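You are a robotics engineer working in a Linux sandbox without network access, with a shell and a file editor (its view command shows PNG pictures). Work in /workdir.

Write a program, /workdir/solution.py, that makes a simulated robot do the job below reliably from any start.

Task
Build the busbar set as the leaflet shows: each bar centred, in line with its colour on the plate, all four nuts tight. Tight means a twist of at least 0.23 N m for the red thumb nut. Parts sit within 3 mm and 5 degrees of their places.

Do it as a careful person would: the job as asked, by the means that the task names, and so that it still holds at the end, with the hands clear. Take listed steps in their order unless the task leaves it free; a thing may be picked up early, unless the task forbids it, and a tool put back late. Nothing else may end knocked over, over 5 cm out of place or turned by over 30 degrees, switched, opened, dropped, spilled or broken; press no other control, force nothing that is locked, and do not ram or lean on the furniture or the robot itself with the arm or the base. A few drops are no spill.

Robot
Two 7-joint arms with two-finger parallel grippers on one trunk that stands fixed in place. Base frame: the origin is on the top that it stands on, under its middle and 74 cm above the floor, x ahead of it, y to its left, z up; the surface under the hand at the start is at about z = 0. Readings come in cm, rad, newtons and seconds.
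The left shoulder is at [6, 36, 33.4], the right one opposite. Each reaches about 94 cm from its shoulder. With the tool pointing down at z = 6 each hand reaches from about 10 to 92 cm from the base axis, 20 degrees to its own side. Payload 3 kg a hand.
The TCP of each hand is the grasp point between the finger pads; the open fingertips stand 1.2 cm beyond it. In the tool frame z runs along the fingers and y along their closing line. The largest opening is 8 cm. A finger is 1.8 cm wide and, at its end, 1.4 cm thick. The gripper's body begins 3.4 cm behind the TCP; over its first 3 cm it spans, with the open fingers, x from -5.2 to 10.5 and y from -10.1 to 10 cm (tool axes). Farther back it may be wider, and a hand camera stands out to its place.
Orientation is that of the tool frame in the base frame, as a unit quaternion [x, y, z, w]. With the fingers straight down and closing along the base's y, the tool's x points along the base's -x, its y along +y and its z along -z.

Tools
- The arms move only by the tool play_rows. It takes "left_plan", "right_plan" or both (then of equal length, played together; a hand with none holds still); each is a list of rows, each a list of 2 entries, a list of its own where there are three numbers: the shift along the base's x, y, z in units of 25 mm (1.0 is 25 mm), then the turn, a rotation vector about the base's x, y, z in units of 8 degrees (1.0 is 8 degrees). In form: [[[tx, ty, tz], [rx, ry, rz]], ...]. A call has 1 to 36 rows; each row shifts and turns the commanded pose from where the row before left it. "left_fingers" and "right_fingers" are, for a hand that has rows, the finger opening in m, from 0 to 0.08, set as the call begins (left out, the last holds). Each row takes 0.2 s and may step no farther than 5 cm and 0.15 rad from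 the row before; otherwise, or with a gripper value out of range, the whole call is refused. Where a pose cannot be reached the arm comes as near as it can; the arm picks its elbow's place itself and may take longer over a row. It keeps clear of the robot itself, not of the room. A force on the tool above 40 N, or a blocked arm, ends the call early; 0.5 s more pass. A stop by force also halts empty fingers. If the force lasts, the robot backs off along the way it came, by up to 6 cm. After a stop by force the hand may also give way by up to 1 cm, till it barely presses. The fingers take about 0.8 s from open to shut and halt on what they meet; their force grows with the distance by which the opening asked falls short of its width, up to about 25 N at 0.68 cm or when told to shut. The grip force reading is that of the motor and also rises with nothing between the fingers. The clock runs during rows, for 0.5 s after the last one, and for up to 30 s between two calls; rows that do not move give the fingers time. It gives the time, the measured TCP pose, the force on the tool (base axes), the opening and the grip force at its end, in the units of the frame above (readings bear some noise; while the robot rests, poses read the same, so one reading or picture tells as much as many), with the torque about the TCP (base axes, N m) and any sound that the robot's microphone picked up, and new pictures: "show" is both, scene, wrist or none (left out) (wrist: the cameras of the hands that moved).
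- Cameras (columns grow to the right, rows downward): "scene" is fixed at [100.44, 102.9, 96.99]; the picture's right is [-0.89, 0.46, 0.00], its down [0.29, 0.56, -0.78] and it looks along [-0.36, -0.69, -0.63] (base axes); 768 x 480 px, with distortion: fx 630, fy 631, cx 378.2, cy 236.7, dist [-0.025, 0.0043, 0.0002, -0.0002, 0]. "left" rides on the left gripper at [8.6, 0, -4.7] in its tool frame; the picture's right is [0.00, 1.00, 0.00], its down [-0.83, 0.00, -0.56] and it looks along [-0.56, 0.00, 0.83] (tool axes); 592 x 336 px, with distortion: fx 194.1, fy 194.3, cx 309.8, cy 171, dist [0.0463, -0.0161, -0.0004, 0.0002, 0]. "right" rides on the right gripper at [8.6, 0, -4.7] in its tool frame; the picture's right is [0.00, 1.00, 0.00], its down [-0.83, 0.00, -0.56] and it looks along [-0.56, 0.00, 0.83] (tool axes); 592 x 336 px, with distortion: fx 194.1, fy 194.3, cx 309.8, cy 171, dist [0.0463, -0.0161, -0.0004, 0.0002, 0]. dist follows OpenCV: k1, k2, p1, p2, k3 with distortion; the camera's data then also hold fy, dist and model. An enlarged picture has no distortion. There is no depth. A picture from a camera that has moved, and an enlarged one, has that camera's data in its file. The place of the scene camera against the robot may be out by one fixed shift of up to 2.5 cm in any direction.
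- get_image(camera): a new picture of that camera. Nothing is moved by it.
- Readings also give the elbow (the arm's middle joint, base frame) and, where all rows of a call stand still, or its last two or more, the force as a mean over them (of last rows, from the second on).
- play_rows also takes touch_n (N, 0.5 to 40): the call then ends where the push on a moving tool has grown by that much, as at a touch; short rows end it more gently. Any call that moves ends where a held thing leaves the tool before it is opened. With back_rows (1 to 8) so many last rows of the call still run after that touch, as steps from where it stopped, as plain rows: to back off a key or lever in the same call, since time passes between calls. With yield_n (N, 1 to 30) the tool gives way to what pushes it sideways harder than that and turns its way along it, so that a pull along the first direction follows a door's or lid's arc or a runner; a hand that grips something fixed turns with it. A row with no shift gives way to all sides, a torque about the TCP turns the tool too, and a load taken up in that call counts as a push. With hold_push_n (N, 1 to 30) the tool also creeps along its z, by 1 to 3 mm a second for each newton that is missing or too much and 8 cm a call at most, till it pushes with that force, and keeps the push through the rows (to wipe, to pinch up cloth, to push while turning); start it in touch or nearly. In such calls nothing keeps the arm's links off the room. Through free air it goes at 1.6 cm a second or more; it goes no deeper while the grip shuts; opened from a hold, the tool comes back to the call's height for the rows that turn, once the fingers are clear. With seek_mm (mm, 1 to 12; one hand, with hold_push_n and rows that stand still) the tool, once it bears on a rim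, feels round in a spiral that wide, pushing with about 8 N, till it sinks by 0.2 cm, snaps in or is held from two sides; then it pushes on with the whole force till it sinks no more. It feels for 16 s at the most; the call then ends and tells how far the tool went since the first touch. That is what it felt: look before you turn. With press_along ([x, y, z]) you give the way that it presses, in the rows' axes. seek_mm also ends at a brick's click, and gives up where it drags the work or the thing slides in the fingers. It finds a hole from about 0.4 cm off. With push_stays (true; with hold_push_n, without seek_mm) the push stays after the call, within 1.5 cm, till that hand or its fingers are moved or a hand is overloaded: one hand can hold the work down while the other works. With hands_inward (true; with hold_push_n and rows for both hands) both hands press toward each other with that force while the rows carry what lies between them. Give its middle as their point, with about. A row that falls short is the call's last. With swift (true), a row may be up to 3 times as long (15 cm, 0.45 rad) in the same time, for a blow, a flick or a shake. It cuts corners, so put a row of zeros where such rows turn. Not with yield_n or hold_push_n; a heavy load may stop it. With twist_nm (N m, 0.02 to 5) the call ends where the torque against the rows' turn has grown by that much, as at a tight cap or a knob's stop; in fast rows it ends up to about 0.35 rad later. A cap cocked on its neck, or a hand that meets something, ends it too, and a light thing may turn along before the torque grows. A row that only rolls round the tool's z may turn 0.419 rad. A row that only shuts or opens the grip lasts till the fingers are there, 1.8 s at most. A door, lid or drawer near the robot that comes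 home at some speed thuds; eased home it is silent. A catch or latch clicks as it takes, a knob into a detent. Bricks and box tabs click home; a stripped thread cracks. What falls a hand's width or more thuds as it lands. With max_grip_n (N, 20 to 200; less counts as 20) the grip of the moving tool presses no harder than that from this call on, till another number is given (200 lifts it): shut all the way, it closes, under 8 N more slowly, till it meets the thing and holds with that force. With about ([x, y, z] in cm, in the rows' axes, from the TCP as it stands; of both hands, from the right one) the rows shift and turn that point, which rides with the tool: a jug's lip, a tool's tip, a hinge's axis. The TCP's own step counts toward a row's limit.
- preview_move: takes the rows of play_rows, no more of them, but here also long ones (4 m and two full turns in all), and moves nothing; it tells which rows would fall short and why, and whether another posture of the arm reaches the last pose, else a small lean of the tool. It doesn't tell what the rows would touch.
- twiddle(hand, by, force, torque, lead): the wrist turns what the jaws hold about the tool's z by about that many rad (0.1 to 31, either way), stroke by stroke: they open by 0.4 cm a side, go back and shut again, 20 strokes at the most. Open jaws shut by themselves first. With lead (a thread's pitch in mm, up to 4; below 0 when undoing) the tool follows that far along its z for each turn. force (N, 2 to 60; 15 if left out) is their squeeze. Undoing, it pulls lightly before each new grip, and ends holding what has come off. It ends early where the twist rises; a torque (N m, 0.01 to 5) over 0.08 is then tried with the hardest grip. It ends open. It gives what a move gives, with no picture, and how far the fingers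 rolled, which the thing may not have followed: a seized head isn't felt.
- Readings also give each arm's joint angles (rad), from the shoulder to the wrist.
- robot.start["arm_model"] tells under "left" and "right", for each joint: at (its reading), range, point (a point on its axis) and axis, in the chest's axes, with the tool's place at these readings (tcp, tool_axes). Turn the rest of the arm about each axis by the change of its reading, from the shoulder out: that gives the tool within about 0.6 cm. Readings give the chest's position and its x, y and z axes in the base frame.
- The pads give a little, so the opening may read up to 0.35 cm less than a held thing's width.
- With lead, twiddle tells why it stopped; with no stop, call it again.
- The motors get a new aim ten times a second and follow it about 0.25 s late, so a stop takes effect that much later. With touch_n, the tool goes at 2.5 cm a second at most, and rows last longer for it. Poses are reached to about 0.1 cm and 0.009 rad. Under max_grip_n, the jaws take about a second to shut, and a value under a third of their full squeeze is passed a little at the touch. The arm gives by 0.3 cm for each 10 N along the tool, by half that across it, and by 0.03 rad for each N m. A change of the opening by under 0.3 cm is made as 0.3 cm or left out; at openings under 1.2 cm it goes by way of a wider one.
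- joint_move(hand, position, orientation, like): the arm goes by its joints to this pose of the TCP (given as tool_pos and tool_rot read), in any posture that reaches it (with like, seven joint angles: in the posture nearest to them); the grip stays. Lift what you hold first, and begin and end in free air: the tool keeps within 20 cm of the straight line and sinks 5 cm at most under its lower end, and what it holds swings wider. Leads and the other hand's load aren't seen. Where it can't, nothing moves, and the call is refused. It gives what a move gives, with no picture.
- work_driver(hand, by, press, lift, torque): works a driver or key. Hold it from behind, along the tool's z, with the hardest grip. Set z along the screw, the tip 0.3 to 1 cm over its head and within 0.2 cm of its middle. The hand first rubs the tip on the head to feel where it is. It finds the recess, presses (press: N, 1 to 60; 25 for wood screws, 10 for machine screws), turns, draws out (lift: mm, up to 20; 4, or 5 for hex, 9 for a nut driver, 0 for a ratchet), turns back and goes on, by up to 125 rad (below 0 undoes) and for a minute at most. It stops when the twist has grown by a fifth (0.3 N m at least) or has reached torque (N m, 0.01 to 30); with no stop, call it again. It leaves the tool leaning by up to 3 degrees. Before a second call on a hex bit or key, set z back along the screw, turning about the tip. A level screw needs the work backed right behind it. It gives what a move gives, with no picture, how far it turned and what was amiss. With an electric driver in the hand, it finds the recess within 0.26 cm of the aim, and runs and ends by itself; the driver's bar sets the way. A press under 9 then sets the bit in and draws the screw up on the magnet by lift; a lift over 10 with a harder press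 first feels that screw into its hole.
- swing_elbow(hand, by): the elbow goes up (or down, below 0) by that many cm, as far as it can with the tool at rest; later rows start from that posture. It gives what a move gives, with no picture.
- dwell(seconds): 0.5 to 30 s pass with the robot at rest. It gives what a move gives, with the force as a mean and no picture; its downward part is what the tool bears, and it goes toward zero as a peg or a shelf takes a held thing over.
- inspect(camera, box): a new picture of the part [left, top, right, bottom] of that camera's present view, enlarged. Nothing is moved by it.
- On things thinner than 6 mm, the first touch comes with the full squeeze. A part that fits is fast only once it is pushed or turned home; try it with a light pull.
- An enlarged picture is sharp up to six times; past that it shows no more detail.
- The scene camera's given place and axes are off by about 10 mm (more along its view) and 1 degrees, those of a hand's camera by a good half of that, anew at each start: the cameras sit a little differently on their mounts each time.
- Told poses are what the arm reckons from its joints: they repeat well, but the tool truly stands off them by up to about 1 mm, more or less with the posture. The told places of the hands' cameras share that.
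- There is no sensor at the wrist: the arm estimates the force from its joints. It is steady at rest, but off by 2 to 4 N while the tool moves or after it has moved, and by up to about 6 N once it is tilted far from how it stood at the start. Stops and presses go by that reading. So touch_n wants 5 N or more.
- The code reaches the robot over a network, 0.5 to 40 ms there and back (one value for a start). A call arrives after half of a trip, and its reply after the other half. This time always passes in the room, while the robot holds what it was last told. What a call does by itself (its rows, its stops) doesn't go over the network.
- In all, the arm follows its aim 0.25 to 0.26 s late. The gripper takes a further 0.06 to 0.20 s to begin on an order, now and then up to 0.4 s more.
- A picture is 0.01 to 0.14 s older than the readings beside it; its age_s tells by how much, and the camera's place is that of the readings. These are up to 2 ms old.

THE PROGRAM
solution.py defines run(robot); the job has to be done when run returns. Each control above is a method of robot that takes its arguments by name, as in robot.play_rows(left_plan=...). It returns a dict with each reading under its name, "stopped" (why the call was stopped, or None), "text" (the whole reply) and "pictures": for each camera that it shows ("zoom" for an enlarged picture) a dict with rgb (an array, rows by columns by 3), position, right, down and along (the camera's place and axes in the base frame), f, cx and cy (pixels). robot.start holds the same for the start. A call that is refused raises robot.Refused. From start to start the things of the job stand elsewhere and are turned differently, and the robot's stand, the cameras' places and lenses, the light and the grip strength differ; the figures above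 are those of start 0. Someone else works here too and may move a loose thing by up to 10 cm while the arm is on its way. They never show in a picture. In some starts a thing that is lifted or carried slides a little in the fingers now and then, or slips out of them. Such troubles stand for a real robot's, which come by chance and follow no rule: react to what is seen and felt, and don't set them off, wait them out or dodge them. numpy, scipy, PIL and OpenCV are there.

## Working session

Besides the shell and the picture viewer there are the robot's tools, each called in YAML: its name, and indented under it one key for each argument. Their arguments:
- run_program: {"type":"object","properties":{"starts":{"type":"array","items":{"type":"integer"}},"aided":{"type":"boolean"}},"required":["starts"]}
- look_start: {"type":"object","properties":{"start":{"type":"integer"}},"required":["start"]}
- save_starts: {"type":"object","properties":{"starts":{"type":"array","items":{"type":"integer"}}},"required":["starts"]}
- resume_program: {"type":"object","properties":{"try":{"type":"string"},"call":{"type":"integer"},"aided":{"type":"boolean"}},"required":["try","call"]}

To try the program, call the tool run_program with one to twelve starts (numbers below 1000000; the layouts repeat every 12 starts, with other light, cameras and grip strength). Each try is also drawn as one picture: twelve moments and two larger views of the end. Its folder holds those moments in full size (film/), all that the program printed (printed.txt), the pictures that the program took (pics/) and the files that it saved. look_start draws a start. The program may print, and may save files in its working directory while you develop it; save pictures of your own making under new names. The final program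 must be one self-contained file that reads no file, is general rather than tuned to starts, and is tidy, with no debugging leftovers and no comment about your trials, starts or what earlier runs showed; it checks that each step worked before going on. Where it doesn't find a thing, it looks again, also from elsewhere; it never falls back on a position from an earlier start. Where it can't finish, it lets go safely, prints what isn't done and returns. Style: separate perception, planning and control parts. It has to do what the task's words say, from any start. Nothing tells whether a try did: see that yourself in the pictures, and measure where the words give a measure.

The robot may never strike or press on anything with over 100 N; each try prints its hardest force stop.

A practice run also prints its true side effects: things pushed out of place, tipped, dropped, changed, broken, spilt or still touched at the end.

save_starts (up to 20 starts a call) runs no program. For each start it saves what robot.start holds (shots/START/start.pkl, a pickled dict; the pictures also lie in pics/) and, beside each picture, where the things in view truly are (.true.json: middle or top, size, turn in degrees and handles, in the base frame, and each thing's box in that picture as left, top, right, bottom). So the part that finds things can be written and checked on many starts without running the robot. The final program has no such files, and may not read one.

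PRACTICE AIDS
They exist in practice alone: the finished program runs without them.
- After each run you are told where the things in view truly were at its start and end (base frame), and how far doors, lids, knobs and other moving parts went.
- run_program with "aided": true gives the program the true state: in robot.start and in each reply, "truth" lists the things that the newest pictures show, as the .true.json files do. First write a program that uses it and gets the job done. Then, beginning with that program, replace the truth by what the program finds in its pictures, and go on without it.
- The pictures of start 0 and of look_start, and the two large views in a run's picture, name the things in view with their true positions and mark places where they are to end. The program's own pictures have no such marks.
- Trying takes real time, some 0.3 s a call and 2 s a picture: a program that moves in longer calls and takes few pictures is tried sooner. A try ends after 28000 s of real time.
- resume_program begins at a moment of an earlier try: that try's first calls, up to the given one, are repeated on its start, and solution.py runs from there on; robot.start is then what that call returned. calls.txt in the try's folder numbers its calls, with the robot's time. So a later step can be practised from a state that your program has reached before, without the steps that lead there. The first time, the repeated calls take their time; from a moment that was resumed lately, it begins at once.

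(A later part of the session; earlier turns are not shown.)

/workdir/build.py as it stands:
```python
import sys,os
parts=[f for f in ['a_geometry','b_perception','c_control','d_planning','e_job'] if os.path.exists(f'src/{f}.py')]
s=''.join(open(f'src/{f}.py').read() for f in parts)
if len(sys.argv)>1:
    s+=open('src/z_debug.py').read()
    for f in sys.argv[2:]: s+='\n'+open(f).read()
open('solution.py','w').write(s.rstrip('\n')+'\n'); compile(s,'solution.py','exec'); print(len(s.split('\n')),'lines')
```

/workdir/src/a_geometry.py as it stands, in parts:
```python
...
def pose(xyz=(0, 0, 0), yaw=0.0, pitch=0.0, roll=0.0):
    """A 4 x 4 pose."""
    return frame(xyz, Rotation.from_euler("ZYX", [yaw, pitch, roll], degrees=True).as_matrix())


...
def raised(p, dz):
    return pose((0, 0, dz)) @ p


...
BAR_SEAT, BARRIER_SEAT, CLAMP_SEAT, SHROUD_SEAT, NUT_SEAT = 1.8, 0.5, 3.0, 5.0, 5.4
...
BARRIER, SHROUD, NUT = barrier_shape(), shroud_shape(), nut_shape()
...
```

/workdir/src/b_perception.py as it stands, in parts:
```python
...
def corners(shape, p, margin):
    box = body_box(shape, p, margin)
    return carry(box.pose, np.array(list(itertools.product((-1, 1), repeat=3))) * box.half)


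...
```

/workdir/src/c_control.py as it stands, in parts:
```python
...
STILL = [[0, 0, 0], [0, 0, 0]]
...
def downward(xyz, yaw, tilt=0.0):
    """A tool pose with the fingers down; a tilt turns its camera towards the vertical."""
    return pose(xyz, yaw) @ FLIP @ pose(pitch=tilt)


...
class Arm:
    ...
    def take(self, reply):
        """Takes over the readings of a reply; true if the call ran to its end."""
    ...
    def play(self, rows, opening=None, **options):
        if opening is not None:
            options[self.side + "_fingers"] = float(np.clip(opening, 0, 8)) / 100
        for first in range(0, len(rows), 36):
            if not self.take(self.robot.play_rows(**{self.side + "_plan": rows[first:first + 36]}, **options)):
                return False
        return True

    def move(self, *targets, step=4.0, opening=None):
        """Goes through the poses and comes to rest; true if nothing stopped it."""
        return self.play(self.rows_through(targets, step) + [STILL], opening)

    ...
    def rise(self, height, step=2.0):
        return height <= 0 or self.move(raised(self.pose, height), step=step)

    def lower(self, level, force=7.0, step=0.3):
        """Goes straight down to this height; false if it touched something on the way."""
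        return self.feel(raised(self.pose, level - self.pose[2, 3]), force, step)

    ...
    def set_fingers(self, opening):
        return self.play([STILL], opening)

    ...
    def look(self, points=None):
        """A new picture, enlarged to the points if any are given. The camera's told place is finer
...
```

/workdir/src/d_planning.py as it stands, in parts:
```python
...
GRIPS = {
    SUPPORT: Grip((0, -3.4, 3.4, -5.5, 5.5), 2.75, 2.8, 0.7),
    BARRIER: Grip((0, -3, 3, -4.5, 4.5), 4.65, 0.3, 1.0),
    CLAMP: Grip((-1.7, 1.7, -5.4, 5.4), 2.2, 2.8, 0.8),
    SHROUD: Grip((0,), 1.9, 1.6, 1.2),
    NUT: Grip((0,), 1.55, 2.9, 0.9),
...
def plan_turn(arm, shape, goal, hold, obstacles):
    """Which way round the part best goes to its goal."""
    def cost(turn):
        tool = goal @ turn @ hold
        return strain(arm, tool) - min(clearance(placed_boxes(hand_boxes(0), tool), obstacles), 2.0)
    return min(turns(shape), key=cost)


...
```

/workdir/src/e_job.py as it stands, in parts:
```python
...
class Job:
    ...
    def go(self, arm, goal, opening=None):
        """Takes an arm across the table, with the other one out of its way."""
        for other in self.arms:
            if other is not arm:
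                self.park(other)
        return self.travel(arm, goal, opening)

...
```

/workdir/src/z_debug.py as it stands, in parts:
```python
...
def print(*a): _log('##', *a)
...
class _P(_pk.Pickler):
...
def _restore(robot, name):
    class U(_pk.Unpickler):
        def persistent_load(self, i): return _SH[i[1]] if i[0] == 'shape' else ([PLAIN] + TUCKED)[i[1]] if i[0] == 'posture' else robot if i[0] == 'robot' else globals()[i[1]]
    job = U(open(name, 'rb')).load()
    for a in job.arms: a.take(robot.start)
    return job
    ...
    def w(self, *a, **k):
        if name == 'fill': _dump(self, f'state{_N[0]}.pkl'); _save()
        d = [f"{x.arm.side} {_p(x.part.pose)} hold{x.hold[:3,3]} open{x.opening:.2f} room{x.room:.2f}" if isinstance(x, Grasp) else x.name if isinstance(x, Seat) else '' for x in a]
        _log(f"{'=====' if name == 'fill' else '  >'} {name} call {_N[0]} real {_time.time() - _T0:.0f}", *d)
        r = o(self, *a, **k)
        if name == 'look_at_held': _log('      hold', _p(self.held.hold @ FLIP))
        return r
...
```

run_program:
  starts: [12,13,15,16,17,18,19,21]
  aided: true

```text
start 12: the program ran to its end; ended at 2126 s after 960 calls; force stops 0; side effects: none; picture: runs/029_start12/film.png
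truly, at the start (base frame, cm): brown support middle [66.0, 6.5, 1.3], turned -172.0 degrees; grey clamp middle [36.9, 29.3, 1.0], turned -170.0 degrees; brown support middle [60.3, 7.3, 1.3], turned -173.0 degrees; grey clamp middle [27.7, 34.9, 1.0], turned 180.0 degrees; red busbar middle [61.7, -29.3, 1.8], turned 107.0 degrees; yellow busbar middle [69.7, -26.8, 1.8], turned 107.0 degrees; blue busbar middle [57.7, -30.6, 1.8], turned 107.0 degrees; black busbar middle [65.7, -28.1, 1.8], turned 107.0 degrees; phase barrier middle [53.7, -31.8, 3.1], turned 107.0 degrees; phase barrier middle [49.7, -33.1, 3.1], turned 107.0 degrees; phase barrier middle [45.7, -34.3, 3.1], turned 107.0 degrees; clear shroud middle [50.9, 35.0, 1.2], turned 87.0 degrees; red thumb nut middle [66.2, -6.5, 0.8], turned 95.0 degrees; red thumb nut middle [60.6, -5.4, 0.8], turned 100.0 degrees; red thumb nut middle [63.3, 19.8, 0.8], turned 95.0 degrees; red thumb nut middle [55.2, 20.4, 0.8], turned 100.0 degrees
truly, at the end (base frame, cm): brown support middle [44.8, -5.4, 2.6], turned 100.0 degrees; grey clamp middle [44.7, -5.3, 5.3], turned 100.0 degrees; brown support middle [41.9, 11.5, 2.6], turned -80.0 degrees; grey clamp middle [41.9, 11.5, 5.3], turned 100.0 degrees; red busbar middle [38.3, 2.2, 4.1], turned 100.0 degrees; yellow busbar middle [41.7, 2.8, 4.1], turned 100.0 degrees; blue busbar middle [45.0, 3.4, 4.1], turned 100.0 degrees; black busbar middle [48.3, 4.0, 4.1], turned 100.0 degrees; phase barrier middle [46.7, 3.6, 4.0], turned 100.0 degrees; phase barrier middle [40.0, 2.5, 4.0], turned 100.0 degrees; phase barrier middle [43.4, 3.1, 4.0], turned 100.0 degrees; clear shroud middle [43.3, 3.1, 7.5], turned 100.0 degrees; red thumb nut middle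 [37.4, -6.6, 7.5], turned 135.0 degrees; red thumb nut middle [49.3, 12.7, 7.4], turned -95.0 degrees; red thumb nut middle [52.2, -4.0, 7.5], turned -39.0 degrees; red thumb nut middle [34.5, 10.2, 7.5], turned 80.0 degrees
##     nut 4 [ 0.18 -0.    0.2   0.21  0.11 -0.08  0.42  0.15  0.13  0.32  0.3   0.17] 0.08 0.34 31.2
 real 2801

start 13: the program ran to its end; ended at 1991 s after 967 calls; force stops 0; side effects: none; picture: runs/029_start13/film.png
truly, at the start (base frame, cm): brown support middle [65.3, -9.1, 1.3], turned 169.0 degrees; grey clamp middle [47.0, 26.7, 1.0], turned 179.0 degrees; brown support middle [59.5, -8.6, 1.3], turned 176.0 degrees; grey clamp middle [36.4, 27.0, 1.0], turned 165.0 degrees; red busbar middle [47.3, -44.9, 1.8], turned 94.0 degrees; yellow busbar middle [55.6, -44.3, 1.8], turned 94.0 degrees; blue busbar middle [43.1, -45.2, 1.8], turned 94.0 degrees; black busbar middle [51.4, -44.6, 1.8], turned 94.0 degrees; phase barrier middle [38.9, -45.5, 3.1], turned 94.0 degrees; phase barrier middle [34.7, -45.8, 3.1], turned 94.0 degrees; phase barrier middle [30.5, -46.1, 3.1], turned 94.0 degrees; clear shroud middle [60.5, 20.7, 1.2], turned 81.0 degrees; red thumb nut middle [64.5, -25.0, 0.8], turned 97.0 degrees; red thumb nut middle [58.7, -22.4, 0.8], turned 86.0 degrees; red thumb nut middle [67.8, 6.1, 0.8], turned 81.0 degrees; red thumb nut middle [61.6, 3.8, 0.8], turned 82.0 degrees
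truly, at the end (base frame, cm): brown support middle [45.1, 1.1, 2.6], turned -94.0 degrees; grey clamp middle [45.1, 1.2, 5.3], turned -95.0 degrees; brown support middle [43.8, -15.8, 2.6], turned 86.0 degrees; grey clamp middle [43.8, -15.8, 5.3], turned 86.0 degrees; red busbar middle [39.3, -7.0, 4.1], turned 86.0 degrees; yellow busbar middle [42.7, -7.3, 4.1], turned 86.0 degrees; blue busbar middle [46.1, -7.5, 4.1], turned 86.0 degrees; black busbar middle [49.5, -7.7, 4.1], turned 85.0 degrees; phase barrier middle [44.5, -7.4, 4.0], turned 86.0 degrees; phase barrier middle [41.1, -7.1, 4.0], turned -94.0 degrees; phase barrier middle [47.9, -7.6, 4.0], turned -94.0 degrees; clear shroud middle [44.5, -7.3, 7.5], turned 85.0 degrees; red thumb nut middle [51.3, -16.4, 7.4], turned -45.0 degrees; red thumb nut middle [36.3, -15.3, 7.5], turned 51.0 degrees; red thumb nut middle [37.7, 1.7, 7.5], turned 118.0 degrees; red thumb nut middle [52.6, 0.5, 7.5], turned 23.0 degrees
##     nut 4 [ 0.09  0.05  0.34  0.38  0.28  0.    0.22  0.15  0.01 -0.1   0.21  0.14] 0.21 0.34 31.7
 real 2717

start 15: the program ran to its end; ended at 538 s after 340 calls; force stops 0; side effects: none; picture: runs/029_start15/film.png
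truly, at the start (base frame, cm): brown support middle [67.3, 0.0, 1.3], turned -174.0 degrees; grey clamp middle [47.3, 35.2, 1.0], turned 168.0 degrees; brown support middle [61.0, 0.4, 1.3], turned 175.0 degrees; grey clamp middle [36.8, 31.4, 1.0], turned -180.0 degrees; red busbar middle [50.4, -33.4, 1.8], turned 104.0 degrees; yellow busbar middle [58.5, -31.3, 1.8], turned 104.0 degrees; blue busbar middle [46.3, -34.4, 1.8], turned 104.0 degrees; black busbar middle [54.5, -32.3, 1.8], turned 104.0 degrees; phase barrier middle [42.3, -35.4, 3.1], turned 104.0 degrees; phase barrier middle [38.2, -36.5, 3.1], turned 104.0 degrees; phase barrier middle [34.1, -37.5, 3.1], turned 104.0 degrees; clear shroud middle [62.9, 33.3, 1.2], turned 90.0 degrees; red thumb nut middle [67.2, -16.1, 0.8], turned 94.0 degrees; red thumb nut middle [59.3, -12.2, 0.8], turned 85.0 degrees; red thumb nut middle [67.2, 17.7, 0.8], turned 85.0 degrees; red thumb nut middle [61.6, 15.6, 0.8], turned 79.0 degrees
truly, at the end (base frame, cm): brown support middle [45.1, -5.8, 2.6], turned -94.0 degrees; grey clamp middle [47.3, 35.2, 1.0], turned 168.0 degrees; brown support middle [46.3, 11.1, 2.6], turned -94.0 degrees; grey clamp middle [36.8, 31.4, 1.0], turned -180.0 degrees; red busbar middle [40.6, 3.1, 4.1], turned 86.0 degrees; yellow busbar middle [44.0, 2.9, 4.1], turned 86.0 degrees; blue busbar middle [47.4, 2.6, 4.1], turned 86.0 degrees; black busbar middle [50.8, 2.4, 4.1], turned 86.0 degrees; phase barrier middle [45.7, 2.8, 4.0], turned 86.0 degrees; phase barrier middle [44.8, -37.0, 1.8], turned 104.0 degrees; phase barrier middle [42.3, 3.0, 4.0], turned -94.0 degrees; clear shroud middle [62.9, 33.3, 1.2], turned 90.0 degrees; red thumb nut middle [67.2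, -16.1, 0.8], turned 94.0 degrees; red thumb nut middle [59.3, -12.2, 0.8], turned 85.0 degrees; red thumb nut middle [67.2, 17.7, 0.8], turned 85.0 degrees; red thumb nut middle [61.6, 15.6, 0.8], turned 79.0 degrees
## gave up
 real 582

start 16: the program ran to its end; ended at 2948 s after 1607 calls; force stops 0; side effects: none; picture: runs/029_start16/film.png
truly, at the start (base frame, cm): brown support middle [66.0, -3.4, 1.3], turned -179.0 degrees; grey clamp middle [46.0, 30.8, 1.0], turned 171.0 degrees; brown support middle [60.6, -1.7, 1.3], turned -179.0 degrees; grey clamp middle [31.1, 21.6, 1.0], turned 145.0 degrees; red busbar middle [57.7, -35.3, 1.8], turned 87.0 degrees; yellow busbar middle [66.1, -35.8, 1.8], turned 87.0 degrees; blue busbar middle [53.5, -35.1, 1.8], turned 87.0 degrees; black busbar middle [61.9, -35.5, 1.8], turned 87.0 degrees; phase barrier middle [49.3, -34.9, 3.1], turned 87.0 degrees; phase barrier middle [45.1, -34.7, 3.1], turned 87.0 degrees; phase barrier middle [40.9, -34.5, 3.1], turned 87.0 degrees; clear shroud middle [61.0, 27.4, 1.2], turned 86.0 degrees; red thumb nut middle [66.9, -16.6, 0.8], turned 66.0 degrees; red thumb nut middle [61.2, -16.3, 0.8], turned 91.0 degrees; red thumb nut middle [67.2, 11.7, 0.8], turned 90.0 degrees; red thumb nut middle [61.3, 12.5, 0.8], turned 95.0 degrees
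truly, at the end (base frame, cm): brown support middle [46.3, -11.2, 2.6], turned 91.0 degrees; grey clamp middle [46.1, 5.9, 5.3], turned -89.0 degrees; brown support middle [46.1, 5.9, 2.6], turned 90.0 degrees; grey clamp middle [46.3, -11.1, 5.3], turned -89.0 degrees; red busbar middle [41.1, -2.6, 4.1], turned 91.0 degrees; yellow busbar middle [44.5, -2.6, 4.1], turned 91.0 degrees; blue busbar middle [47.9, -2.5, 4.1], turned 91.0 degrees; black busbar middle [51.3, -2.5, 4.1], turned 91.0 degrees; phase barrier middle [49.7, -2.5, 4.0], turned 90.0 degrees; phase barrier middle [42.9, -2.7, 4.0], turned 91.0 degrees; phase barrier middle [46.3, -2.6, 4.0], turned 91.0 degrees; clear shroud middle [46.3, -2.5, 7.5], turned 91.0 degrees; red thumb nut middle [53.8, -11.1, 7.4], turned -101.0 degrees; red thumb nut middle [38.8, -11.2, 7.5], turned 60.0 degrees; red thumb nut middle [38.7, 5.8, 7.5], turned 55.0 degrees; red thumb nut middle [53.7, 5.9, 7.4], turned -61.0 degrees
##     nut 4 [ 0.02  0.47  0.17  0.1   0.19  0.22  0.18 -0.05  0.36  0.1  -0.05  0.22] 0.11 0.35 24.6
 real 5062

start 17: the program ran to its end; ended at 2862 s after 1591 calls; force stops 3, the hardest at 53 N; side effects: none; picture: runs/029_start17/film.png
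truly, at the start (base frame, cm): brown support middle [65.7, -2.9, 1.3], turned 170.0 degrees; grey clamp middle [42.5, 27.4, 1.0], turned 176.0 degrees; brown support middle [59.2, -2.1, 1.3], turned -177.0 degrees; grey clamp middle [36.0, 31.4, 1.0], turned -177.0 degrees; red busbar middle [50.5, -41.5, 1.8], turned 84.0 degrees; yellow busbar middle [58.9, -42.3, 1.8], turned 84.0 degrees; blue busbar middle [46.3, -41.0, 1.8], turned 84.0 degrees; black busbar middle [54.7, -41.9, 1.8], turned 84.0 degrees; phase barrier middle [42.2, -40.6, 3.1], turned 84.0 degrees; phase barrier middle [38.0, -40.2, 3.1], turned 84.0 degrees; phase barrier middle [33.8, -39.8, 3.1], turned 84.0 degrees; clear shroud middle [55.6, 28.2, 1.2], turned 91.0 degrees; red thumb nut middle [66.1, -20.8, 0.8], turned 111.0 degrees; red thumb nut middle [58.5, -24.0, 0.8], turned 80.0 degrees; red thumb nut middle [67.5, 14.2, 0.8], turned 85.0 degrees; red thumb nut middle [65.9, 9.3, 0.8], turned 91.0 degrees
truly, at the end (base frame, cm): brown support middle [44.6, -12.0, 2.6], turned 90.0 degrees; grey clamp middle [44.4, 5.2, 5.3], turned 91.0 degrees; brown support middle [44.3, 5.0, 2.6], turned -89.0 degrees; grey clamp middle [44.6, -11.8, 5.3], turned -89.0 degrees; red busbar middle [39.4, -3.6, 4.1], turned 91.0 degrees; yellow busbar middle [42.8, -3.4, 4.1], turned 91.0 degrees; blue busbar middle [46.2, -3.3, 4.1], turned 91.0 degrees; black busbar middle [49.6, -3.2, 4.1], turned 91.0 degrees; phase barrier middle [41.1, -3.5, 4.0], turned 91.0 degrees; phase barrier middle [47.9, -3.4, 4.0], turned 91.0 degrees; phase barrier middle [44.5, -3.4, 4.0], turned -89.0 degrees; clear shroud middle [44.5, -3.4, 7.5], turned 91.0 degrees; red thumb nut middle [52.1,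 -11.8, 7.5], turned -6.0 degrees; red thumb nut middle [37.1, -12.0, 7.5], turned 108.0 degrees; red thumb nut middle [36.9, 5.0, 7.5], turned -22.0 degrees; red thumb nut middle [51.9, 5.2, 7.4], turned -51.0 degrees
##     nut 4 [ 0.11  0.14  0.06  0.37  0.35  0.04  0.14  0.2   0.13 -0.01  0.51  0.13] -0.09 0.41 23.9
 real 5003

start 18: the program ran to its end; ended at 2038 s after 927 calls; force stops 0; side effects: none; picture: runs/029_start18/film.png
truly, at the start (base frame, cm): brown support middle [66.4, 0.0, 1.3], turned -176.0 degrees; grey clamp middle [45.0, 31.0, 1.0], turned -179.0 degrees; brown support middle [60.7, -0.9, 1.3], turned 176.0 degrees; grey clamp middle [40.0, 26.6, 1.0], turned -177.0 degrees; red busbar middle [46.6, -39.7, 1.8], turned 82.0 degrees; yellow busbar middle [54.9, -40.8, 1.8], turned 82.0 degrees; blue busbar middle [42.4, -39.2, 1.8], turned 82.0 degrees; black busbar middle [50.8, -40.3, 1.8], turned 82.0 degrees; phase barrier middle [38.3, -38.6, 3.1], turned 82.0 degrees; phase barrier middle [34.1, -38.1, 3.1], turned 82.0 degrees; phase barrier middle [30.0, -37.5, 3.1], turned 82.0 degrees; clear shroud middle [59.1, 29.7, 1.2], turned 79.0 degrees; red thumb nut middle [56.2, -22.8, 0.8], turned 65.0 degrees; red thumb nut middle [62.0, -20.3, 0.8], turned 69.0 degrees; red thumb nut middle [67.2, 13.1, 0.8], turned 97.0 degrees; red thumb nut middle [62.3, 12.2, 0.8], turned 101.0 degrees
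truly, at the end (base frame, cm): brown support middle [45.7, -9.9, 2.6], turned 90.0 degrees; grey clamp middle [45.6, -9.9, 5.3], turned 90.0 degrees; brown support middle [45.7, 7.1, 2.6], turned -91.0 degrees; grey clamp middle [45.7, 7.1, 5.3], turned -90.0 degrees; red busbar middle [40.6, -1.4, 4.1], turned 90.0 degrees; yellow busbar middle [44.0, -1.4, 4.1], turned 90.0 degrees; blue busbar middle [47.4, -1.3, 4.1], turned 90.0 degrees; black busbar middle [50.8, -1.3, 4.1], turned 90.0 degrees; phase barrier middle [49.1, -1.5, 4.0], turned 90.0 degrees; phase barrier middle [45.7, -1.4, 4.0], turned -90.0 degrees; phase barrier middle [42.3, -1.4, 4.0], turned -90.0 degrees; clear shroud middle [45.6, -1.4, 7.5], turned 90.0 degrees; red thumb nut middle [38.2, -9.9, 7.5], turned 120.0 degrees; red thumb nut middle [53.2, -10.0, 7.5], turned -66.0 degrees; red thumb nut middle [38.2, 7.1, 7.5], turned 10.0 degrees; red thumb nut middle [53.2, 7.0, 7.4], turned 28.0 degrees
##     nut 4 [-0.06  0.19  0.16  0.26  0.1   0.23  0.29  0.38  0.17  0.57  0.24  0.19] 0.09 0.42 35.6
 real 2664

start 19: the program ran to its end; ended at 2025 s after 986 calls; force stops 0; side effects: none; picture: runs/029_start19/film.png
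truly, at the start (base frame, cm): brown support middle [66.2, -9.7, 1.3], turned 175.0 degrees; grey clamp middle [46.8, 22.9, 1.0], turned 178.0 degrees; brown support middle [61.3, -6.2, 1.3], turned 178.0 degrees; grey clamp middle [39.9, 27.1, 1.0], turned 161.0 degrees; red busbar middle [49.5, -39.0, 1.8], turned 81.0 degrees; yellow busbar middle [57.8, -40.4, 1.8], turned 81.0 degrees; blue busbar middle [45.3, -38.4, 1.8], turned 81.0 degrees; black busbar middle [53.6, -39.7, 1.8], turned 81.0 degrees; phase barrier middle [41.2, -37.7, 3.1], turned 81.0 degrees; phase barrier middle [37.0, -37.0, 3.1], turned 81.0 degrees; clear shroud middle [65.1, 24.7, 1.2], turned 84.0 degrees; red thumb nut middle [65.5, -26.4, 0.8], turned 59.0 degrees; red thumb nut middle [59.0, -22.0, 0.8], turned 78.0 degrees; red thumb nut middle [68.9, 6.1, 0.8], turned 117.0 degrees; red thumb nut middle [62.4, 7.3, 0.8], turned 82.0 degrees; bar rest middle [45.3, -38.4, 0.8], turned 81.0 degrees
truly, at the end (base frame, cm): brown support middle [46.8, 2.3, 2.6], turned -95.0 degrees; grey clamp middle [46.8, 2.4, 5.3], turned -96.0 degrees; brown support middle [45.1, -14.7, 2.6], turned 84.0 degrees; grey clamp middle [45.1, -14.6, 5.3], turned 84.0 degrees; red busbar middle [40.9, -5.6, 4.1], turned 84.0 degrees; yellow busbar middle [44.2, -6.0, 4.1], turned 84.0 degrees; blue busbar middle [47.6, -6.3, 4.1], turned 84.0 degrees; black busbar middle [51.0, -6.6, 4.1], turned 84.0 degrees; phase barrier middle [46.0, -6.1, 4.0], turned 84.0 degrees; phase barrier middle [49.4, -6.5, 4.0], turned -96.0 degrees; phase barrier middle [42.6, -5.8, 4.0], turned -96.0 degrees; clear shroud middle [46.0, -6.1, 7.5], turned 84.0 degrees; red thumb nut middle [52.6, -15.4,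 7.4], turned -134.0 degrees; red thumb nut middle [37.7, -13.9, 7.5], turned 113.0 degrees; red thumb nut middle [39.4, 3.0, 7.5], turned 77.0 degrees; red thumb nut middle [54.3, 1.6, 7.4], turned -29.0 degrees
##     nut 4 [ 0.28  0.24  0.22  0.1   0.16  0.44  0.21 -0.    0.61  0.32  0.25  0.27] -0.01 0.46 31.8
 real 2727

start 21: the program ran to its end; ended at 2204 s after 1114 calls; force stops 0; side effects: none; picture: runs/029_start21/film.png
truly, at the start (base frame, cm): brown support middle [65.5, -10.9, 1.3], turned 175.0 degrees; grey clamp middle [47.0, 19.0, 1.0], turned 177.0 degrees; brown support middle [59.7, -11.2, 1.3], turned 174.0 degrees; grey clamp middle [36.0, 23.1, 1.0], turned 176.0 degrees; red busbar middle [43.1, -44.6, 1.8], turned 63.0 degrees; yellow busbar middle [50.6, -48.5, 1.8], turned 63.0 degrees; blue busbar middle [39.4, -42.7, 1.8], turned 63.0 degrees; black busbar middle [46.8, -46.6, 1.8], turned 63.0 degrees; phase barrier middle [35.7, -40.8, 3.1], turned 63.0 degrees; phase barrier middle [31.9, -38.8, 3.1], turned 63.0 degrees; phase barrier middle [28.2, -36.9, 3.1], turned 63.0 degrees; clear shroud middle [62.0, 23.3, 1.2], turned 86.0 degrees; red thumb nut middle [54.5, -28.8, 0.8], turned 56.0 degrees; red thumb nut middle [57.6, -23.5, 0.8], turned 91.0 degrees; red thumb nut middle [65.2, 5.9, 0.8], turned 80.0 degrees; red thumb nut middle [59.7, 1.9, 0.8], turned 83.0 degrees
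truly, at the end (base frame, cm): brown support middle [41.8, -16.4, 2.6], turned 84.0 degrees; grey clamp middle [43.7, 0.6, 5.3], turned -96.0 degrees; brown support middle [43.7, 0.6, 2.6], turned -96.0 degrees; grey clamp middle [41.8, -16.3, 5.3], turned 84.0 degrees; red busbar middle [37.7, -7.3, 4.1], turned 84.0 degrees; yellow busbar middle [41.1, -7.6, 4.1], turned 84.0 degrees; blue busbar middle [44.4, -8.0, 4.1], turned 84.0 degrees; black busbar middle [47.8, -8.3, 4.1], turned 84.0 degrees; phase barrier middle [46.1, -8.2, 4.0], turned -96.0 degrees; phase barrier middle [39.4, -7.4, 4.0], turned -96.0 degrees; phase barrier middle [42.7, -7.9, 4.0], turned -96.0 degrees; clear shroud middle [42.7, -7.8, 7.5], turned 84.0 degrees; red thumb nut middle [49.2, -17.2, 7.5], turned 29.0 degrees; red thumb nut middle [34.3, -15.5, 7.5], turned 85.0 degrees; red thumb nut middle [36.2, 1.4, 7.5], turned -29.0 degrees; red thumb nut middle [51.1, -0.3, 7.5], turned 23.0 degrees
##     nut 4 [0.51 0.08 0.09 0.16 0.06 0.17 0.46 0.21 0.06 0.24 0.28 0.12] -0.13 0.42 27.1
 real 3143
```

```bash
cd /workdir
cat > tmp/ev.sh <<'E'
#!/bin/bash
# events of a batch
for d in /workdir/runs/$1_start*; do echo "--- ${d##*/}: $(grep -E '^##|REFUSED|Traceback|STOP' $d/log.txt | grep -vE 'mm from its place|^##     nut|TOUCH|torque asked|run down' | sed -E 's/^ +(#[0-9]+) t[0-9.]+ (. \([^|]*)\|.*STOP (stopped in row [0-9]+ )?/\1 \2) /; s/\[.stops so.*//; s/^## //' | cut -c1-130 | head -${2:-14} | tr '\n' ';')"; done
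E
chmod +x tmp/ev.sh; tmp/ev.sh 029
```

```text
--- 029_start12: #336 l (52.14,-4.03,8.95) : it sank and bears again, or is held from two sides ['the left tool went since the first touch: [-0.02,;
--- 029_start13: #50 r (43.66,-15.77,4.02) : it sank and bears again, or is held from two sides ['the right tool went since the first touch: [-0.01;#70 r (45.00,1.09,3.92) : it sank and bears again, or is held from two sides ['the right tool went since the first touch: [-0.12, ;
--- 029_start15: #69 r (60.94,0.35,5.20) : the held thing left the tool ;the support has slipped out of the fingers;#174 r (42.01,-32.22,14.57) : the held thing left the tool ;the barrier has slipped out of the fingers;no barrier was found;the barrier is not where it was seen;the barrier is not where it was seen;the barrier is not where it was seen;the barrier is not where it was seen;gave up;
--- 029_start16: 
--- 029_start17: #67 r (44.30,5.10,3.99) : it sank and bears again, or is held from two sides ['the right tool went since the first touch: [-0.1, -;#336 r (52.03,-11.83,8.92) : it sank and bears again, or is held from two sides ['the right tool went since the first touch: [-0.0;#644 r (52.20,-11.71,7.84) : the force on the tool passed its limit at 53 N (the readings are from after the stop) ;#846 r (36.31,-11.84,7.94) : the force on the tool passed its limit at 40 N (the readings are from after the stop) ;#979 r (36.35,-11.77,7.92) : the force on the tool passed its limit at 40 N (the readings are from after the stop) ;
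--- 029_start18: #327 r (38.23,-10.01,8.92) : it sank and bears again, or is held from two sides ['the right tool went since the first touch: [0.0,;
--- 029_start19: #67 r (46.92,2.25,3.90) : it sank and bears again, or is held from two sides ['the right tool went since the first touch: [0.08, -;
--- 029_start21: #72 r (43.77,0.64,4.00) : it sank and bears again, or is held from two sides ['the right tool went since the first touch: [-0.11, ;
```

```bash
cd /workdir && cat > tmp/nuts.py <<'E'
import sys,re,glob,numpy as np
for d in sorted(glob.glob(f'/workdir/runs/{sys.argv[1]}_start*')):
    if len(sys.argv)>2 and d.split('start')[-1] not in sys.argv[2:]: continue
    nuts={}; out={}; pos=None; F=[]
    for l in open(d+'/log.txt'):
        m=re.match(r' +TRUTH red thumb nut \(([-\d.]+), ([-\d.]+), ([-\d.]+)\) ([-\d.]+)',l)
        if m and float(m[3])>7:
            p=np.array([float(m[1]),float(m[2])]); k=next((k for k in nuts if np.linalg.norm(np.array(k)-p)<1),tuple(p))
            y=float(m[4]); o=nuts.get(k,(y,0)); nuts[k]=(y,o[1]+(o[0]-y+180)%360-180)
        m=re.match(r' +#\d+ t[\d.]+ . \(([-\d.]+),([-\d.]+)',l)
        if m: pos=np.array([float(m[1]),float(m[2])])
        if '> tighten' in l: out.setdefault(l.split()[-1] if l.split()[-1].isdigit() else re.findall(r'nut (\d)',l)[0],[]).append('|')
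        m=re.match(r'##     nut (\d) \[(.*)\] (\S+) (\S+) (\S+)',l)
        if m:
            k=min(nuts,key=lambda k:np.linalg.norm(np.array(k)-pos)) if nuts else None
            t=np.array(m[2].split(),float); out[m[1]].append((nuts[k][1] if k else 0,float(m[4]),t[1:].mean() if len(t)>1 else 0)); F.append(float(m[5]))
    print(d.split('/')[-1],'grip',np.mean(F or [0]).round(1))
    for n,v in out.items():
        last=[x for x in v if x!='|'][-1][0]
        print('  ',n,' '.join(x if x=='|' else f"{x[0]-last:.0f}:{100*x[1]:.0f}/{100*x[2]:.0f}" for x in v))
E
python3 tmp/nuts.py 029 13 16 17
```

```text
029_start13 grip 32.0
   1 | -403:10/0 -294:10/1 -186:12/4 -81:8/1 -4:22/14 | -3:33/12 -1:39/21 | 0:38/24
   2 | -325:4/-2 -218:14/8 -116:17/10 -88:23/20 | -26:36/21 | 0:32/20 0:40/22
   3 | -471:4/-2 -363:10/1 -254:14/5 -150:1/-5 -43:8/2 -14:22/22 | -5:30/11 -1:36/18 | 0:38/19
   4 | -246:2/-3 -138:9/1 -50:18/9 -41:24/32 | -13:34/22 | 0:34/15
029_start16 grip 24.9
   1 | -523:8/-1 -414:7/-1 -306:5/0 -203:4/-3 -102:16/8 -50:23/19 | -46:27/10 -42:19/12 -38:26/13 -35:28/11 -32:24/13 -29:26/12 -26:29/15 -23:26/15 -21:24/17 -19:27/12 | -16:22/10 -11:26/10 -9:28/13 -7:23/16 -4:30/14 -2:28/14 0:36/16
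   2 | -322:7/-4 -215:14/5 -159:20/12 | -125:23/9 -120:34/15 | -116:26/15 -113:31/18 -25:16/8 0:34/17
   3 | -503:6/-3 -394:18/6 -286:12/1 -183:15/-0 -74:12/-0 -48:21/18 | -27:37/16 | -17:30/15 -13:23/10 -11:25/7 -8:25/12 -6:22/7 -5:28/16 -3:29/6 -2:25/7 0:34/13
   4 | -328:8/-1 -222:9/2 -149:16/4 -144:20/9 | -101:24/10 -95:20/10 -91:25/16 -87:26/15 -84:23/13 -81:31/16 -78:28/18 -76:31/19 -75:31/20 -73:34/20 | 0:16/7 0:35/17
029_start17 grip 24.0
   1 | -436:10/-1 -328:12/6 -224:12/3 -116:15/2 -16:10/-3 2:25/25 | 3:31/14 4:37/19 | 0:34/15
   2 | -332:10/-0 -239:16/4 -153:14/2 -94:17/4 -70:26/20 | -27:27/12 -18:23/14 -16:30/14 -13:24/11 -11:25/10 -9:28/15 -7:30/13 -6:31/20 -4:30/16 -3:29/14 | 0:24/11 0:28/14 0:25/11 0:34/15
   3 | -433:17/3 -329:3/-9 -210:8/-0 -91:5/-5 -52:19/6 -49:21/9 | -7:21/13 -4:36/19 | -5:23/9 -5:33/15 -3:23/8 -3:23/12 -2:24/11 -1:27/9 0:34/17
   4 | -343:15/6 -233:8/0 -133:8/1 -54:20/12 | -17:27/16 -15:26/15 -13:30/17 -12:23/12 -10:30/13 -9:27/8 -7:23/9 -6:22/10 -5:30/12 -4:26/11 | -4:19/9 -3:27/11 -2:21/2 -1:29/10 0:33/13 0:41/19
```

```bash
cd /workdir && python3 - <<'E'
import re,numpy as np
for s,nut,ps in ((16,'2',(2,)),(16,'4',(2,)),(17,'2',(1,))):
    L=open(f'runs/029_start{s}/log.txt').read().split('> tighten')[1:]
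    L=[b for b in L if re.findall(r'nut (\d)',b)[0]==nut]
    for p in ps:
        print(s,nut,p,L[p].split('\n')[0])
        for st in L[p].split('##')[:4]:
            r=re.findall(r'#\d+ t\S+ . \(([-\d.]+),([-\d.]+),([-\d.]+)\|([-\d.]+),([-\d.]+),([-\d.]+)\) w(\S+) F\[(.*?)\] M\[(.*?)\]',st)
            r=[x for x in r if float(x[6])<3.2]
            print('   ',' ; '.join(f"{x[0]},{x[1]},{x[2]} F{','.join('%.0f'%float(v) for v in x[7].split())}" for x in r[::4]))
E
ls runs/029_start17/*.pkl | sed 's/.*state//' | sort -n | tail -5 | tr '\n' ' '; sed -n '1,3p' runs/016_start0/printed.txt | cut -c1-100
```

```text
16 2 2  call 1309 real 4023 nut 2  
    38.79,-11.18,8.24 F0,-3,2 ; 38.83,-11.19,8.28 F-4,-2,2 ; 38.86,-11.20,8.27 F3,-0,0 ; 38.97,-11.14,8.38 F8,-3,4
    38.87,-11.25,8.31 F-1,-2,2 ; 38.83,-11.14,8.24 F0,0,1 ; 38.85,-11.16,8.33 F5,-0,0 ; 38.89,-11.20,8.36 F5,-6,12
    38.82,-11.19,8.27 F-0,-1,1 ; 38.82,-11.10,8.25 F2,2,1 ; 38.86,-11.21,8.24 F6,-0,1 ; 38.88,-11.21,8.25 F12,-6,1
    38.79,-11.18,8.28 F-0,1,2 ; 38.86,-11.21,8.26 F-1,1,1 ; 38.86,-11.13,8.23 F4,0,1 ; 38.85,-11.21,8.29 F4,-3,1
16 4 2  call 1564 real 4924 nut 4  
    38.73,5.71,8.19 F-2,-2,2 ; 38.72,5.71,8.18 F4,-6,-1 ; 38.72,5.74,8.19 F4,-6,-8 ; 38.72,5.75,8.39 F-2,-0,6
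    38.70,5.73,8.20 F0,-0,2 ; 38.69,5.74,8.28 F-3,-1,4 ; 38.73,5.76,8.17 F-2,0,3 ; 38.66,5.68,8.23 F-5,-3,2
    
17 2 1  call 802 real 2171 nut 2  
    36.97,-11.86,8.27 F-1,1,2 ; 37.04,-11.83,8.26 F4,10,1 ; 37.04,-11.95,8.32 F14,0,0 ; 36.95,-11.98,8.32 F13,-11,8
    36.97,-11.85,8.33 F0,3,3 ; 37.05,-11.88,8.33 F3,2,10 ; 37.04,-11.95,8.29 F12,-2,10 ; 36.99,-11.94,8.32 F16,-7,13
    36.98,-11.85,8.26 F2,2,2 ; 37.01,-11.83,8.31 F7,6,2 ; 37.03,-11.95,8.32 F11,-3,9 ; 36.92,-12.01,8.30 F14,-4,8
    37.03,-11.88,8.26 F-1,2,2 ; 37.03,-11.81,8.34 F4,5,1 ; 37.09,-11.79,8.31 F12,4,5 ; 36.98,-11.96,8.32 F13,-6,9
341.pkl 363.pkl 761.pkl 1233.pkl 1591.pkl ## no red bar was found
## gave up
 real 346
```

```bash
cd /workdir && awk '/> tighten call 1309/{f=1} f' runs/029_start16/log.txt | awk '/^##/{c++} c==2' | sed -E 's/\[.stops.*//; s/t[0-9.]+ r \([^|]*\|//; s/ +/ /g; s/red thumb //' | tail -n +6 | cut -c1-90 | tr '\n' ';' | cut -c1-2200; echo; grep -E "TRUTH (grey|clear|brown)|> tighten" runs/029_start16/log.txt | awk '/> tighten/{f=1} f' | sed -E 's/ +/ /g; s/real [0-9]+//; s/TRUTH//' | tr '\n' ';' | cut -c1-1500
```

```text
 #1355 117.58,0.02,0.26) w4.45 F[-0.3 -1.1 -0.2] M[ 0.25 -0.11 0.09] ; #1356 144.36,-0.04,0.25) w4.45 F[-0.8 -1.1 1.3] M[ 0.23 -0.13 0.15] ; #1357 144.25,-0.00,0.36) w2.94 F[-0.5 -0.8 1.3] M[ 0.3 -0.04 0.12] ; TRUTH nut (38.8, -11.2, 7.5) 165.0 0; #1358 135.44,-0.00,0.00) w2.94 F[ 0.5 -1. 2. ] M[0.01 0.09 0.1 ] ; TRUTH nut (38.8, -11.2, 7.5) 156.0 0; #1359 126.41,0.10,-0.05) w2.94 F[ 0.6 -0.6 1.4] M[ 0.32 -0.1 -0.04] ; TRUTH nut (38.8, -11.2, 7.5) 147.0 0; #1360 117.23,0.14,-0.22) w2.94 F[ 2.2 -1.4 2.1] M[0.02 0.07 0.15] ; TRUTH nut (38.8, -11.2, 7.5) 141.0 0; #1361 108.71,-0.19,0.13) w2.94 F[2.1 2.1 1.1] M[ 0.1 -0.06 0.14] ; TRUTH nut (38.8, -11.2, 7.5) 140.0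 0; #1362 98.92,0.10,-0.24) w2.88 F[2.5 2.2 1.5] M[ 0.04 -0.07 0.26] ; TRUTH nut (38.8, -11.2, 7.5) 135.0 0; #1363 90.49,-0.08,0.08) w2.86 F[2.6 2.4 0.8] M[ 0.08 -0.05 0.2 ] ; TRUTH nut (38.8, -11.2, 7.5) 127.0 0; #1364 81.81,0.00,0.00) w2.86 F[3.5 0.5 0.7] M[ 0.05 -0.13 0.18] ; TRUTH nut (38.8, -11.2, 7.5) 118.0 0; #1365 72.02,0.00,0.00) w2.86 F[ 6.5 -0.1 1. ] M[-0.06 -0.05 0.31] ; TRUTH nut (38.8, -11.2, 7.5) 109.0 0; #1366 63.60,0.16,-0.04) w2.86 F[ 7.6 -0.2 0.7] M[0.23 0.2 0.21] ; TRUTH nut (38.8, -11.2, 7.5) 100.0 0; #1367 54.41,0.05,-0.10) w2.86 F[10.2 -2.3 1.4] M[0.31 0.08 0.23] ; TRUTH nut (38.8, -11.2, 7.5) 92.0 0; #1368 45.18,-0.30,0.12) w2.86 F[12.8 -4.1 0. ] M[ 0.11 -0.01 0.24] ; TRUTH nut (38.8, -11.2, 7.5) 85.0 0; #1369 36.25,0.25,-0.04) w2.88 F[11.5 -5.7 0.6] M[ 0.23 -0.02 0.25] ;

 > tighten call 363  nut 1 ;  grey clamp (46.2, 5.9, 5.3) -89.0 1;  clear shroud (46.4, -2.6, 7.5) 91.0 1;  grey clamp (46.4, -11.2, 5.3) -89.0 1;  grey clamp (46.4, -11.2, 5.4) -89.0 1;  clear shroud (46.3, -2.6, 7.5) 91.0 1;  grey clamp (46.4, -11.1, 5.3) -89.0 1;  grey clamp (46.4, -11.1, 5.4) -89.0 1;  clear shroud (46.4, -2.5, 7.5) 91.0 1;  grey clamp (46.1, 5.9, 5.3) -89.0 1;  clear shroud (46.3, -2.5, 7.5) 91.0 1; > tighten call 474  nut 2 ;  grey clamp (46.3, -11.1, 5.3) -89.0 1;  grey clamp (46.1, 5.9, 5.3) -89.0 0;  grey clamp (46.3, -11.1, 5.3) -89.0 0;  clear shroud (46.3, -2.5, 7.5) 91.0 0;  clear shroud (46.3, -2.5, 7.5) 90.0 0;  grey clamp (46.1, 5.9, 5.3) -90.0 0; > tighten call 531  nut 3 ; > tighten call 641  nut 4 ; > tighten call 720  nut 1 ;  brown support (46.1, 5.9, 2.6) 90.0 0; > tighten call 913  nut 2 ; > tighten call 956  nut 3 ; > tighten call 978  nut 4 ; > tighten call 1173  nut 1 ; > tighten call 1309  nut 2 ; > tighten call 1390  nut 3 ; > tighten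 call 1564  nut 4 ;
```

```bash
cd /workdir
cat > exp.py <<'E'
def _main(robot):
    job=_restore(robot,'/workdir/runs/029_start17/state761.pkl')
    def nutyaw(arm):
        t=arm.reply.get('truth')
        if isinstance(t, dict): t = t.get('things') or [x for v in t.values() for x in (v['things'] if isinstance(v, dict) else v)]
        c=[x for x in t if 'nut' in x['name']]
        x=min(c,key=lambda x:np.linalg.norm(np.array(x['centre'][:2])-arm.pose[:2,3])); return x['yaw']
    def rec(arm): return f"{100*arm.torque:.0f}/{nutyaw(arm):.0f}"+('!' if arm.reply['stopped'] else '')
    def roll(arm,deg,n=1,**k): arm.play([[[0,0,0],[0,0,-deg/8/n]]]*n+[STILL]*2,**k); return rec(arm)
    for seat in (job.seats[14],job.seats[15]):
        arm=job.arms[int(seat.pose[1,3]<0)]
        goal, hold = job.jigs[arm.side] @ pose((*seat.pose[:2, 3], NUT_SEAT)), downward(GRIPS[NUT].height * Z, 0)
        tool = goal @ plan_turn(arm, NUT, goal, hold, []) @ pose(yaw=54) @ hold
        job.go(arm, raised(tool, 3), opening=4.5); arm.look(corners(NUT,goal,0.3)); arm.lower(tool[2, 3], step=0.5); arm.look(corners(NUT,goal,0.3))
        def stroke(name,f):
            arm.move(tool); arm.set_fingers(0); arm.play([STILL]*2); a=rec(arm); r=f(); print(name,a,*r,arm.force,arm.reply[arm.side+'_finger_force']); arm.set_fingers(4.5)
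        for k in range(3): stroke('A',lambda:[roll(arm,9,2) for _ in range(12)])
        for k in range(2): stroke('slow',lambda:[roll(arm,36,30) for _ in range(2)])
        for k in range(2): stroke('mid',lambda:[roll(arm,108,14)])
        for k in range(3): stroke('B',lambda:[roll(arm,125,5,swift=True)])
        for k in range(2):
            arm.move(tool); arm.take(robot.twiddle(hand=arm.side,by=4,force=60,torque=1.0)); print('C',rec(arm),arm.reply.get('fingers rolled'),arm.reply['stopped'])
        arm.set_fingers(4.5)
        stroke('A',lambda:[roll(arm,9,2) for _ in range(12)])
        arm.rise(3)
    print('end')
E
python3 build.py debug exp.py
```

```text
1515 lines
```

resume_program:
  try: "029_start17"
  call: 761
  aided: true

```text
start 17: the program ran to its end; ended at 2134 s after 226 calls; force stops 1, the hardest at 53 N; side effects: none; picture: runs/030_start17/film.png
truly, at the start (base frame, cm): brown support middle [65.7, -2.9, 1.3], turned 170.0 degrees; grey clamp middle [42.5, 27.4, 1.0], turned 176.0 degrees; brown support middle [59.2, -2.1, 1.3], turned -177.0 degrees; grey clamp middle [36.0, 31.4, 1.0], turned -177.0 degrees; red busbar middle [50.5, -41.5, 1.8], turned 84.0 degrees; yellow busbar middle [58.9, -42.3, 1.8], turned 84.0 degrees; blue busbar middle [46.3, -41.0, 1.8], turned 84.0 degrees; black busbar middle [54.7, -41.9, 1.8], turned 84.0 degrees; phase barrier middle [42.2, -40.6, 3.1], turned 84.0 degrees; phase barrier middle [38.0, -40.2, 3.1], turned 84.0 degrees; phase barrier middle [33.8, -39.8, 3.1], turned 84.0 degrees; clear shroud middle [55.6, 28.2, 1.2], turned 91.0 degrees; red thumb nut middle [66.1, -20.8, 0.8], turned 111.0 degrees; red thumb nut middle [58.5, -24.0, 0.8], turned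 80.0 degrees; red thumb nut middle [67.5, 14.2, 0.8], turned 85.0 degrees; red thumb nut middle [65.9, 9.3, 0.8], turned 91.0 degrees
truly, at the end (base frame, cm): brown support middle [44.6, -11.9, 2.6], turned 90.0 degrees; grey clamp middle [44.4, 5.2, 5.3], turned 91.0 degrees; brown support middle [44.3, 5.0, 2.6], turned -89.0 degrees; grey clamp middle [44.6, -11.8, 5.3], turned -89.0 degrees; red busbar middle [39.4, -3.5, 4.1], turned 91.0 degrees; yellow busbar middle [42.8, -3.4, 4.1], turned 91.0 degrees; blue busbar middle [46.2, -3.3, 4.1], turned 91.0 degrees; black busbar middle [49.6, -3.3, 4.1], turned 91.0 degrees; phase barrier middle [41.1, -3.5, 4.0], turned 91.0 degrees; phase barrier middle [47.9, -3.4, 4.0], turned 91.0 degrees; phase barrier middle [44.5, -3.4, 4.0], turned -89.0 degrees; clear shroud middle [44.5, -3.4, 7.5], turned 91.0 degrees; red thumb nut middle [52.1, -11.8, 7.5], turned -7.0 degrees; red thumb nut middle [37.1, -12.0, 7.5], turned 178.0 degrees; red thumb nut middle [36.9, 5.0, 7.5], turned 14.0 degrees; red thumb nut middle [51.9, 5.2, 7.4], turned -54.0 degrees
## end
 real 3187
```

```bash
cd /workdir && grep -E '^##|REFUSED|Error' runs/030_start17/log.txt | cut -c1-220; python3 tmp/vw.py 030_start17 0 1 -p
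```

```text
## A 22/41 37/32 41/23 36/15 35/13 14/12 24/12 54/12 41/11 32/11 35/11 43/10 26/10 [-3.8  4.3  1.5] 23.9
## A 29/10 45/9 35/9 11/9 34/9 22/8 23/8 37/8 33/8 39/7 21/7 47/7 22/7 [-3.9  5.7  2. ] 24.1
## A 12/7 34/6 31/6 28/6 56/6 32/5 32/5 42/5 57/5 20/5 10/5 33/4 28/4 [-3.4  5.7  1.6] 24.1
## slow 11/4 23/3 59/1 [-7.3  0.9  6.5] 23.7
## slow 27/1 7/0 40/-1 [-4.5  2.1  2.5] 24.3
## mid 5/-1 48/-2 [-4.3  3.9  2.6] 23.9
## mid 23/-2 50/-3 [-4.2  7.4  2.4] 24.5
## B 7/-3 7/-3 [-2.7  9.9  3. ] 23.9
## B 21/-3 27/-4 [-1.1 10.3  1. ] 24.1
## B 16/-4 32/-5 [-4.8 13.9  2.4] 24.1
## C 17/-5! 2.862 it turns too hard, or the strokes slip, at about 0.39 N m
## C 4/-6 3.997 None
## A 37/-6 17/-6 35/-6 14/-6 15/-6 21/-6 27/-6 16/-6 13/-6 49/-7 33/-7 21/-7 42/-7 [-0.9  1.   1.1] 23.8
## A -8/32 3/32 3/31 -13/31 -28/31 4/31 12/30 0/30 -3/30 -25/30 -31/29 -27/29 -5/29 [-0.1  1.4  0.3] 23.3
## A -26/29 -36/29 -2/29 -4/28 -16/28 -11/28 2/28 -28/28 -13/28 -7/27 -6/27 -18/27 4/27 [-1.2  0.2  0.7] 23.8
## A -5/27 -17/27 5/27 -3/26 -28/26 13/26 -9/26 -12/26 -28/26 4/25 -14/25 -20/25 3/25 [-2.5 -0.6  1.8] 23.8
## slow -10/25 -8/23 -5/22 [-1.6 -0.4  1.3] 23.7
## slow 0/22 8/21 6/20 [-1.2 -0.3  0.2] 23.8
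## mid -16/20 -7/20 [-1.5  2.7  2.5] 24.4
## mid -8/20 -1/19 [-1.3  2.6  5.1] 24.6
## B -2/19 9/18 [ 2.2 -2.6  2.2] 24.3
## B -14/18 -7/18 [-1.1  3.4  3. ] 24.2
## B -19/18 13/17 [-0.5  1.4  4.2] 24.3
## C -15/16 3.997 None
## C -12/15 3.997 None
## A -5/15 -9/15 -12/15 18/15 6/15 -3/15 -11/15 -2/14 -10/14 4/14 32/14 0/14 -9/14 [ 0.  -0.7  1.8] 23.9
## end
```

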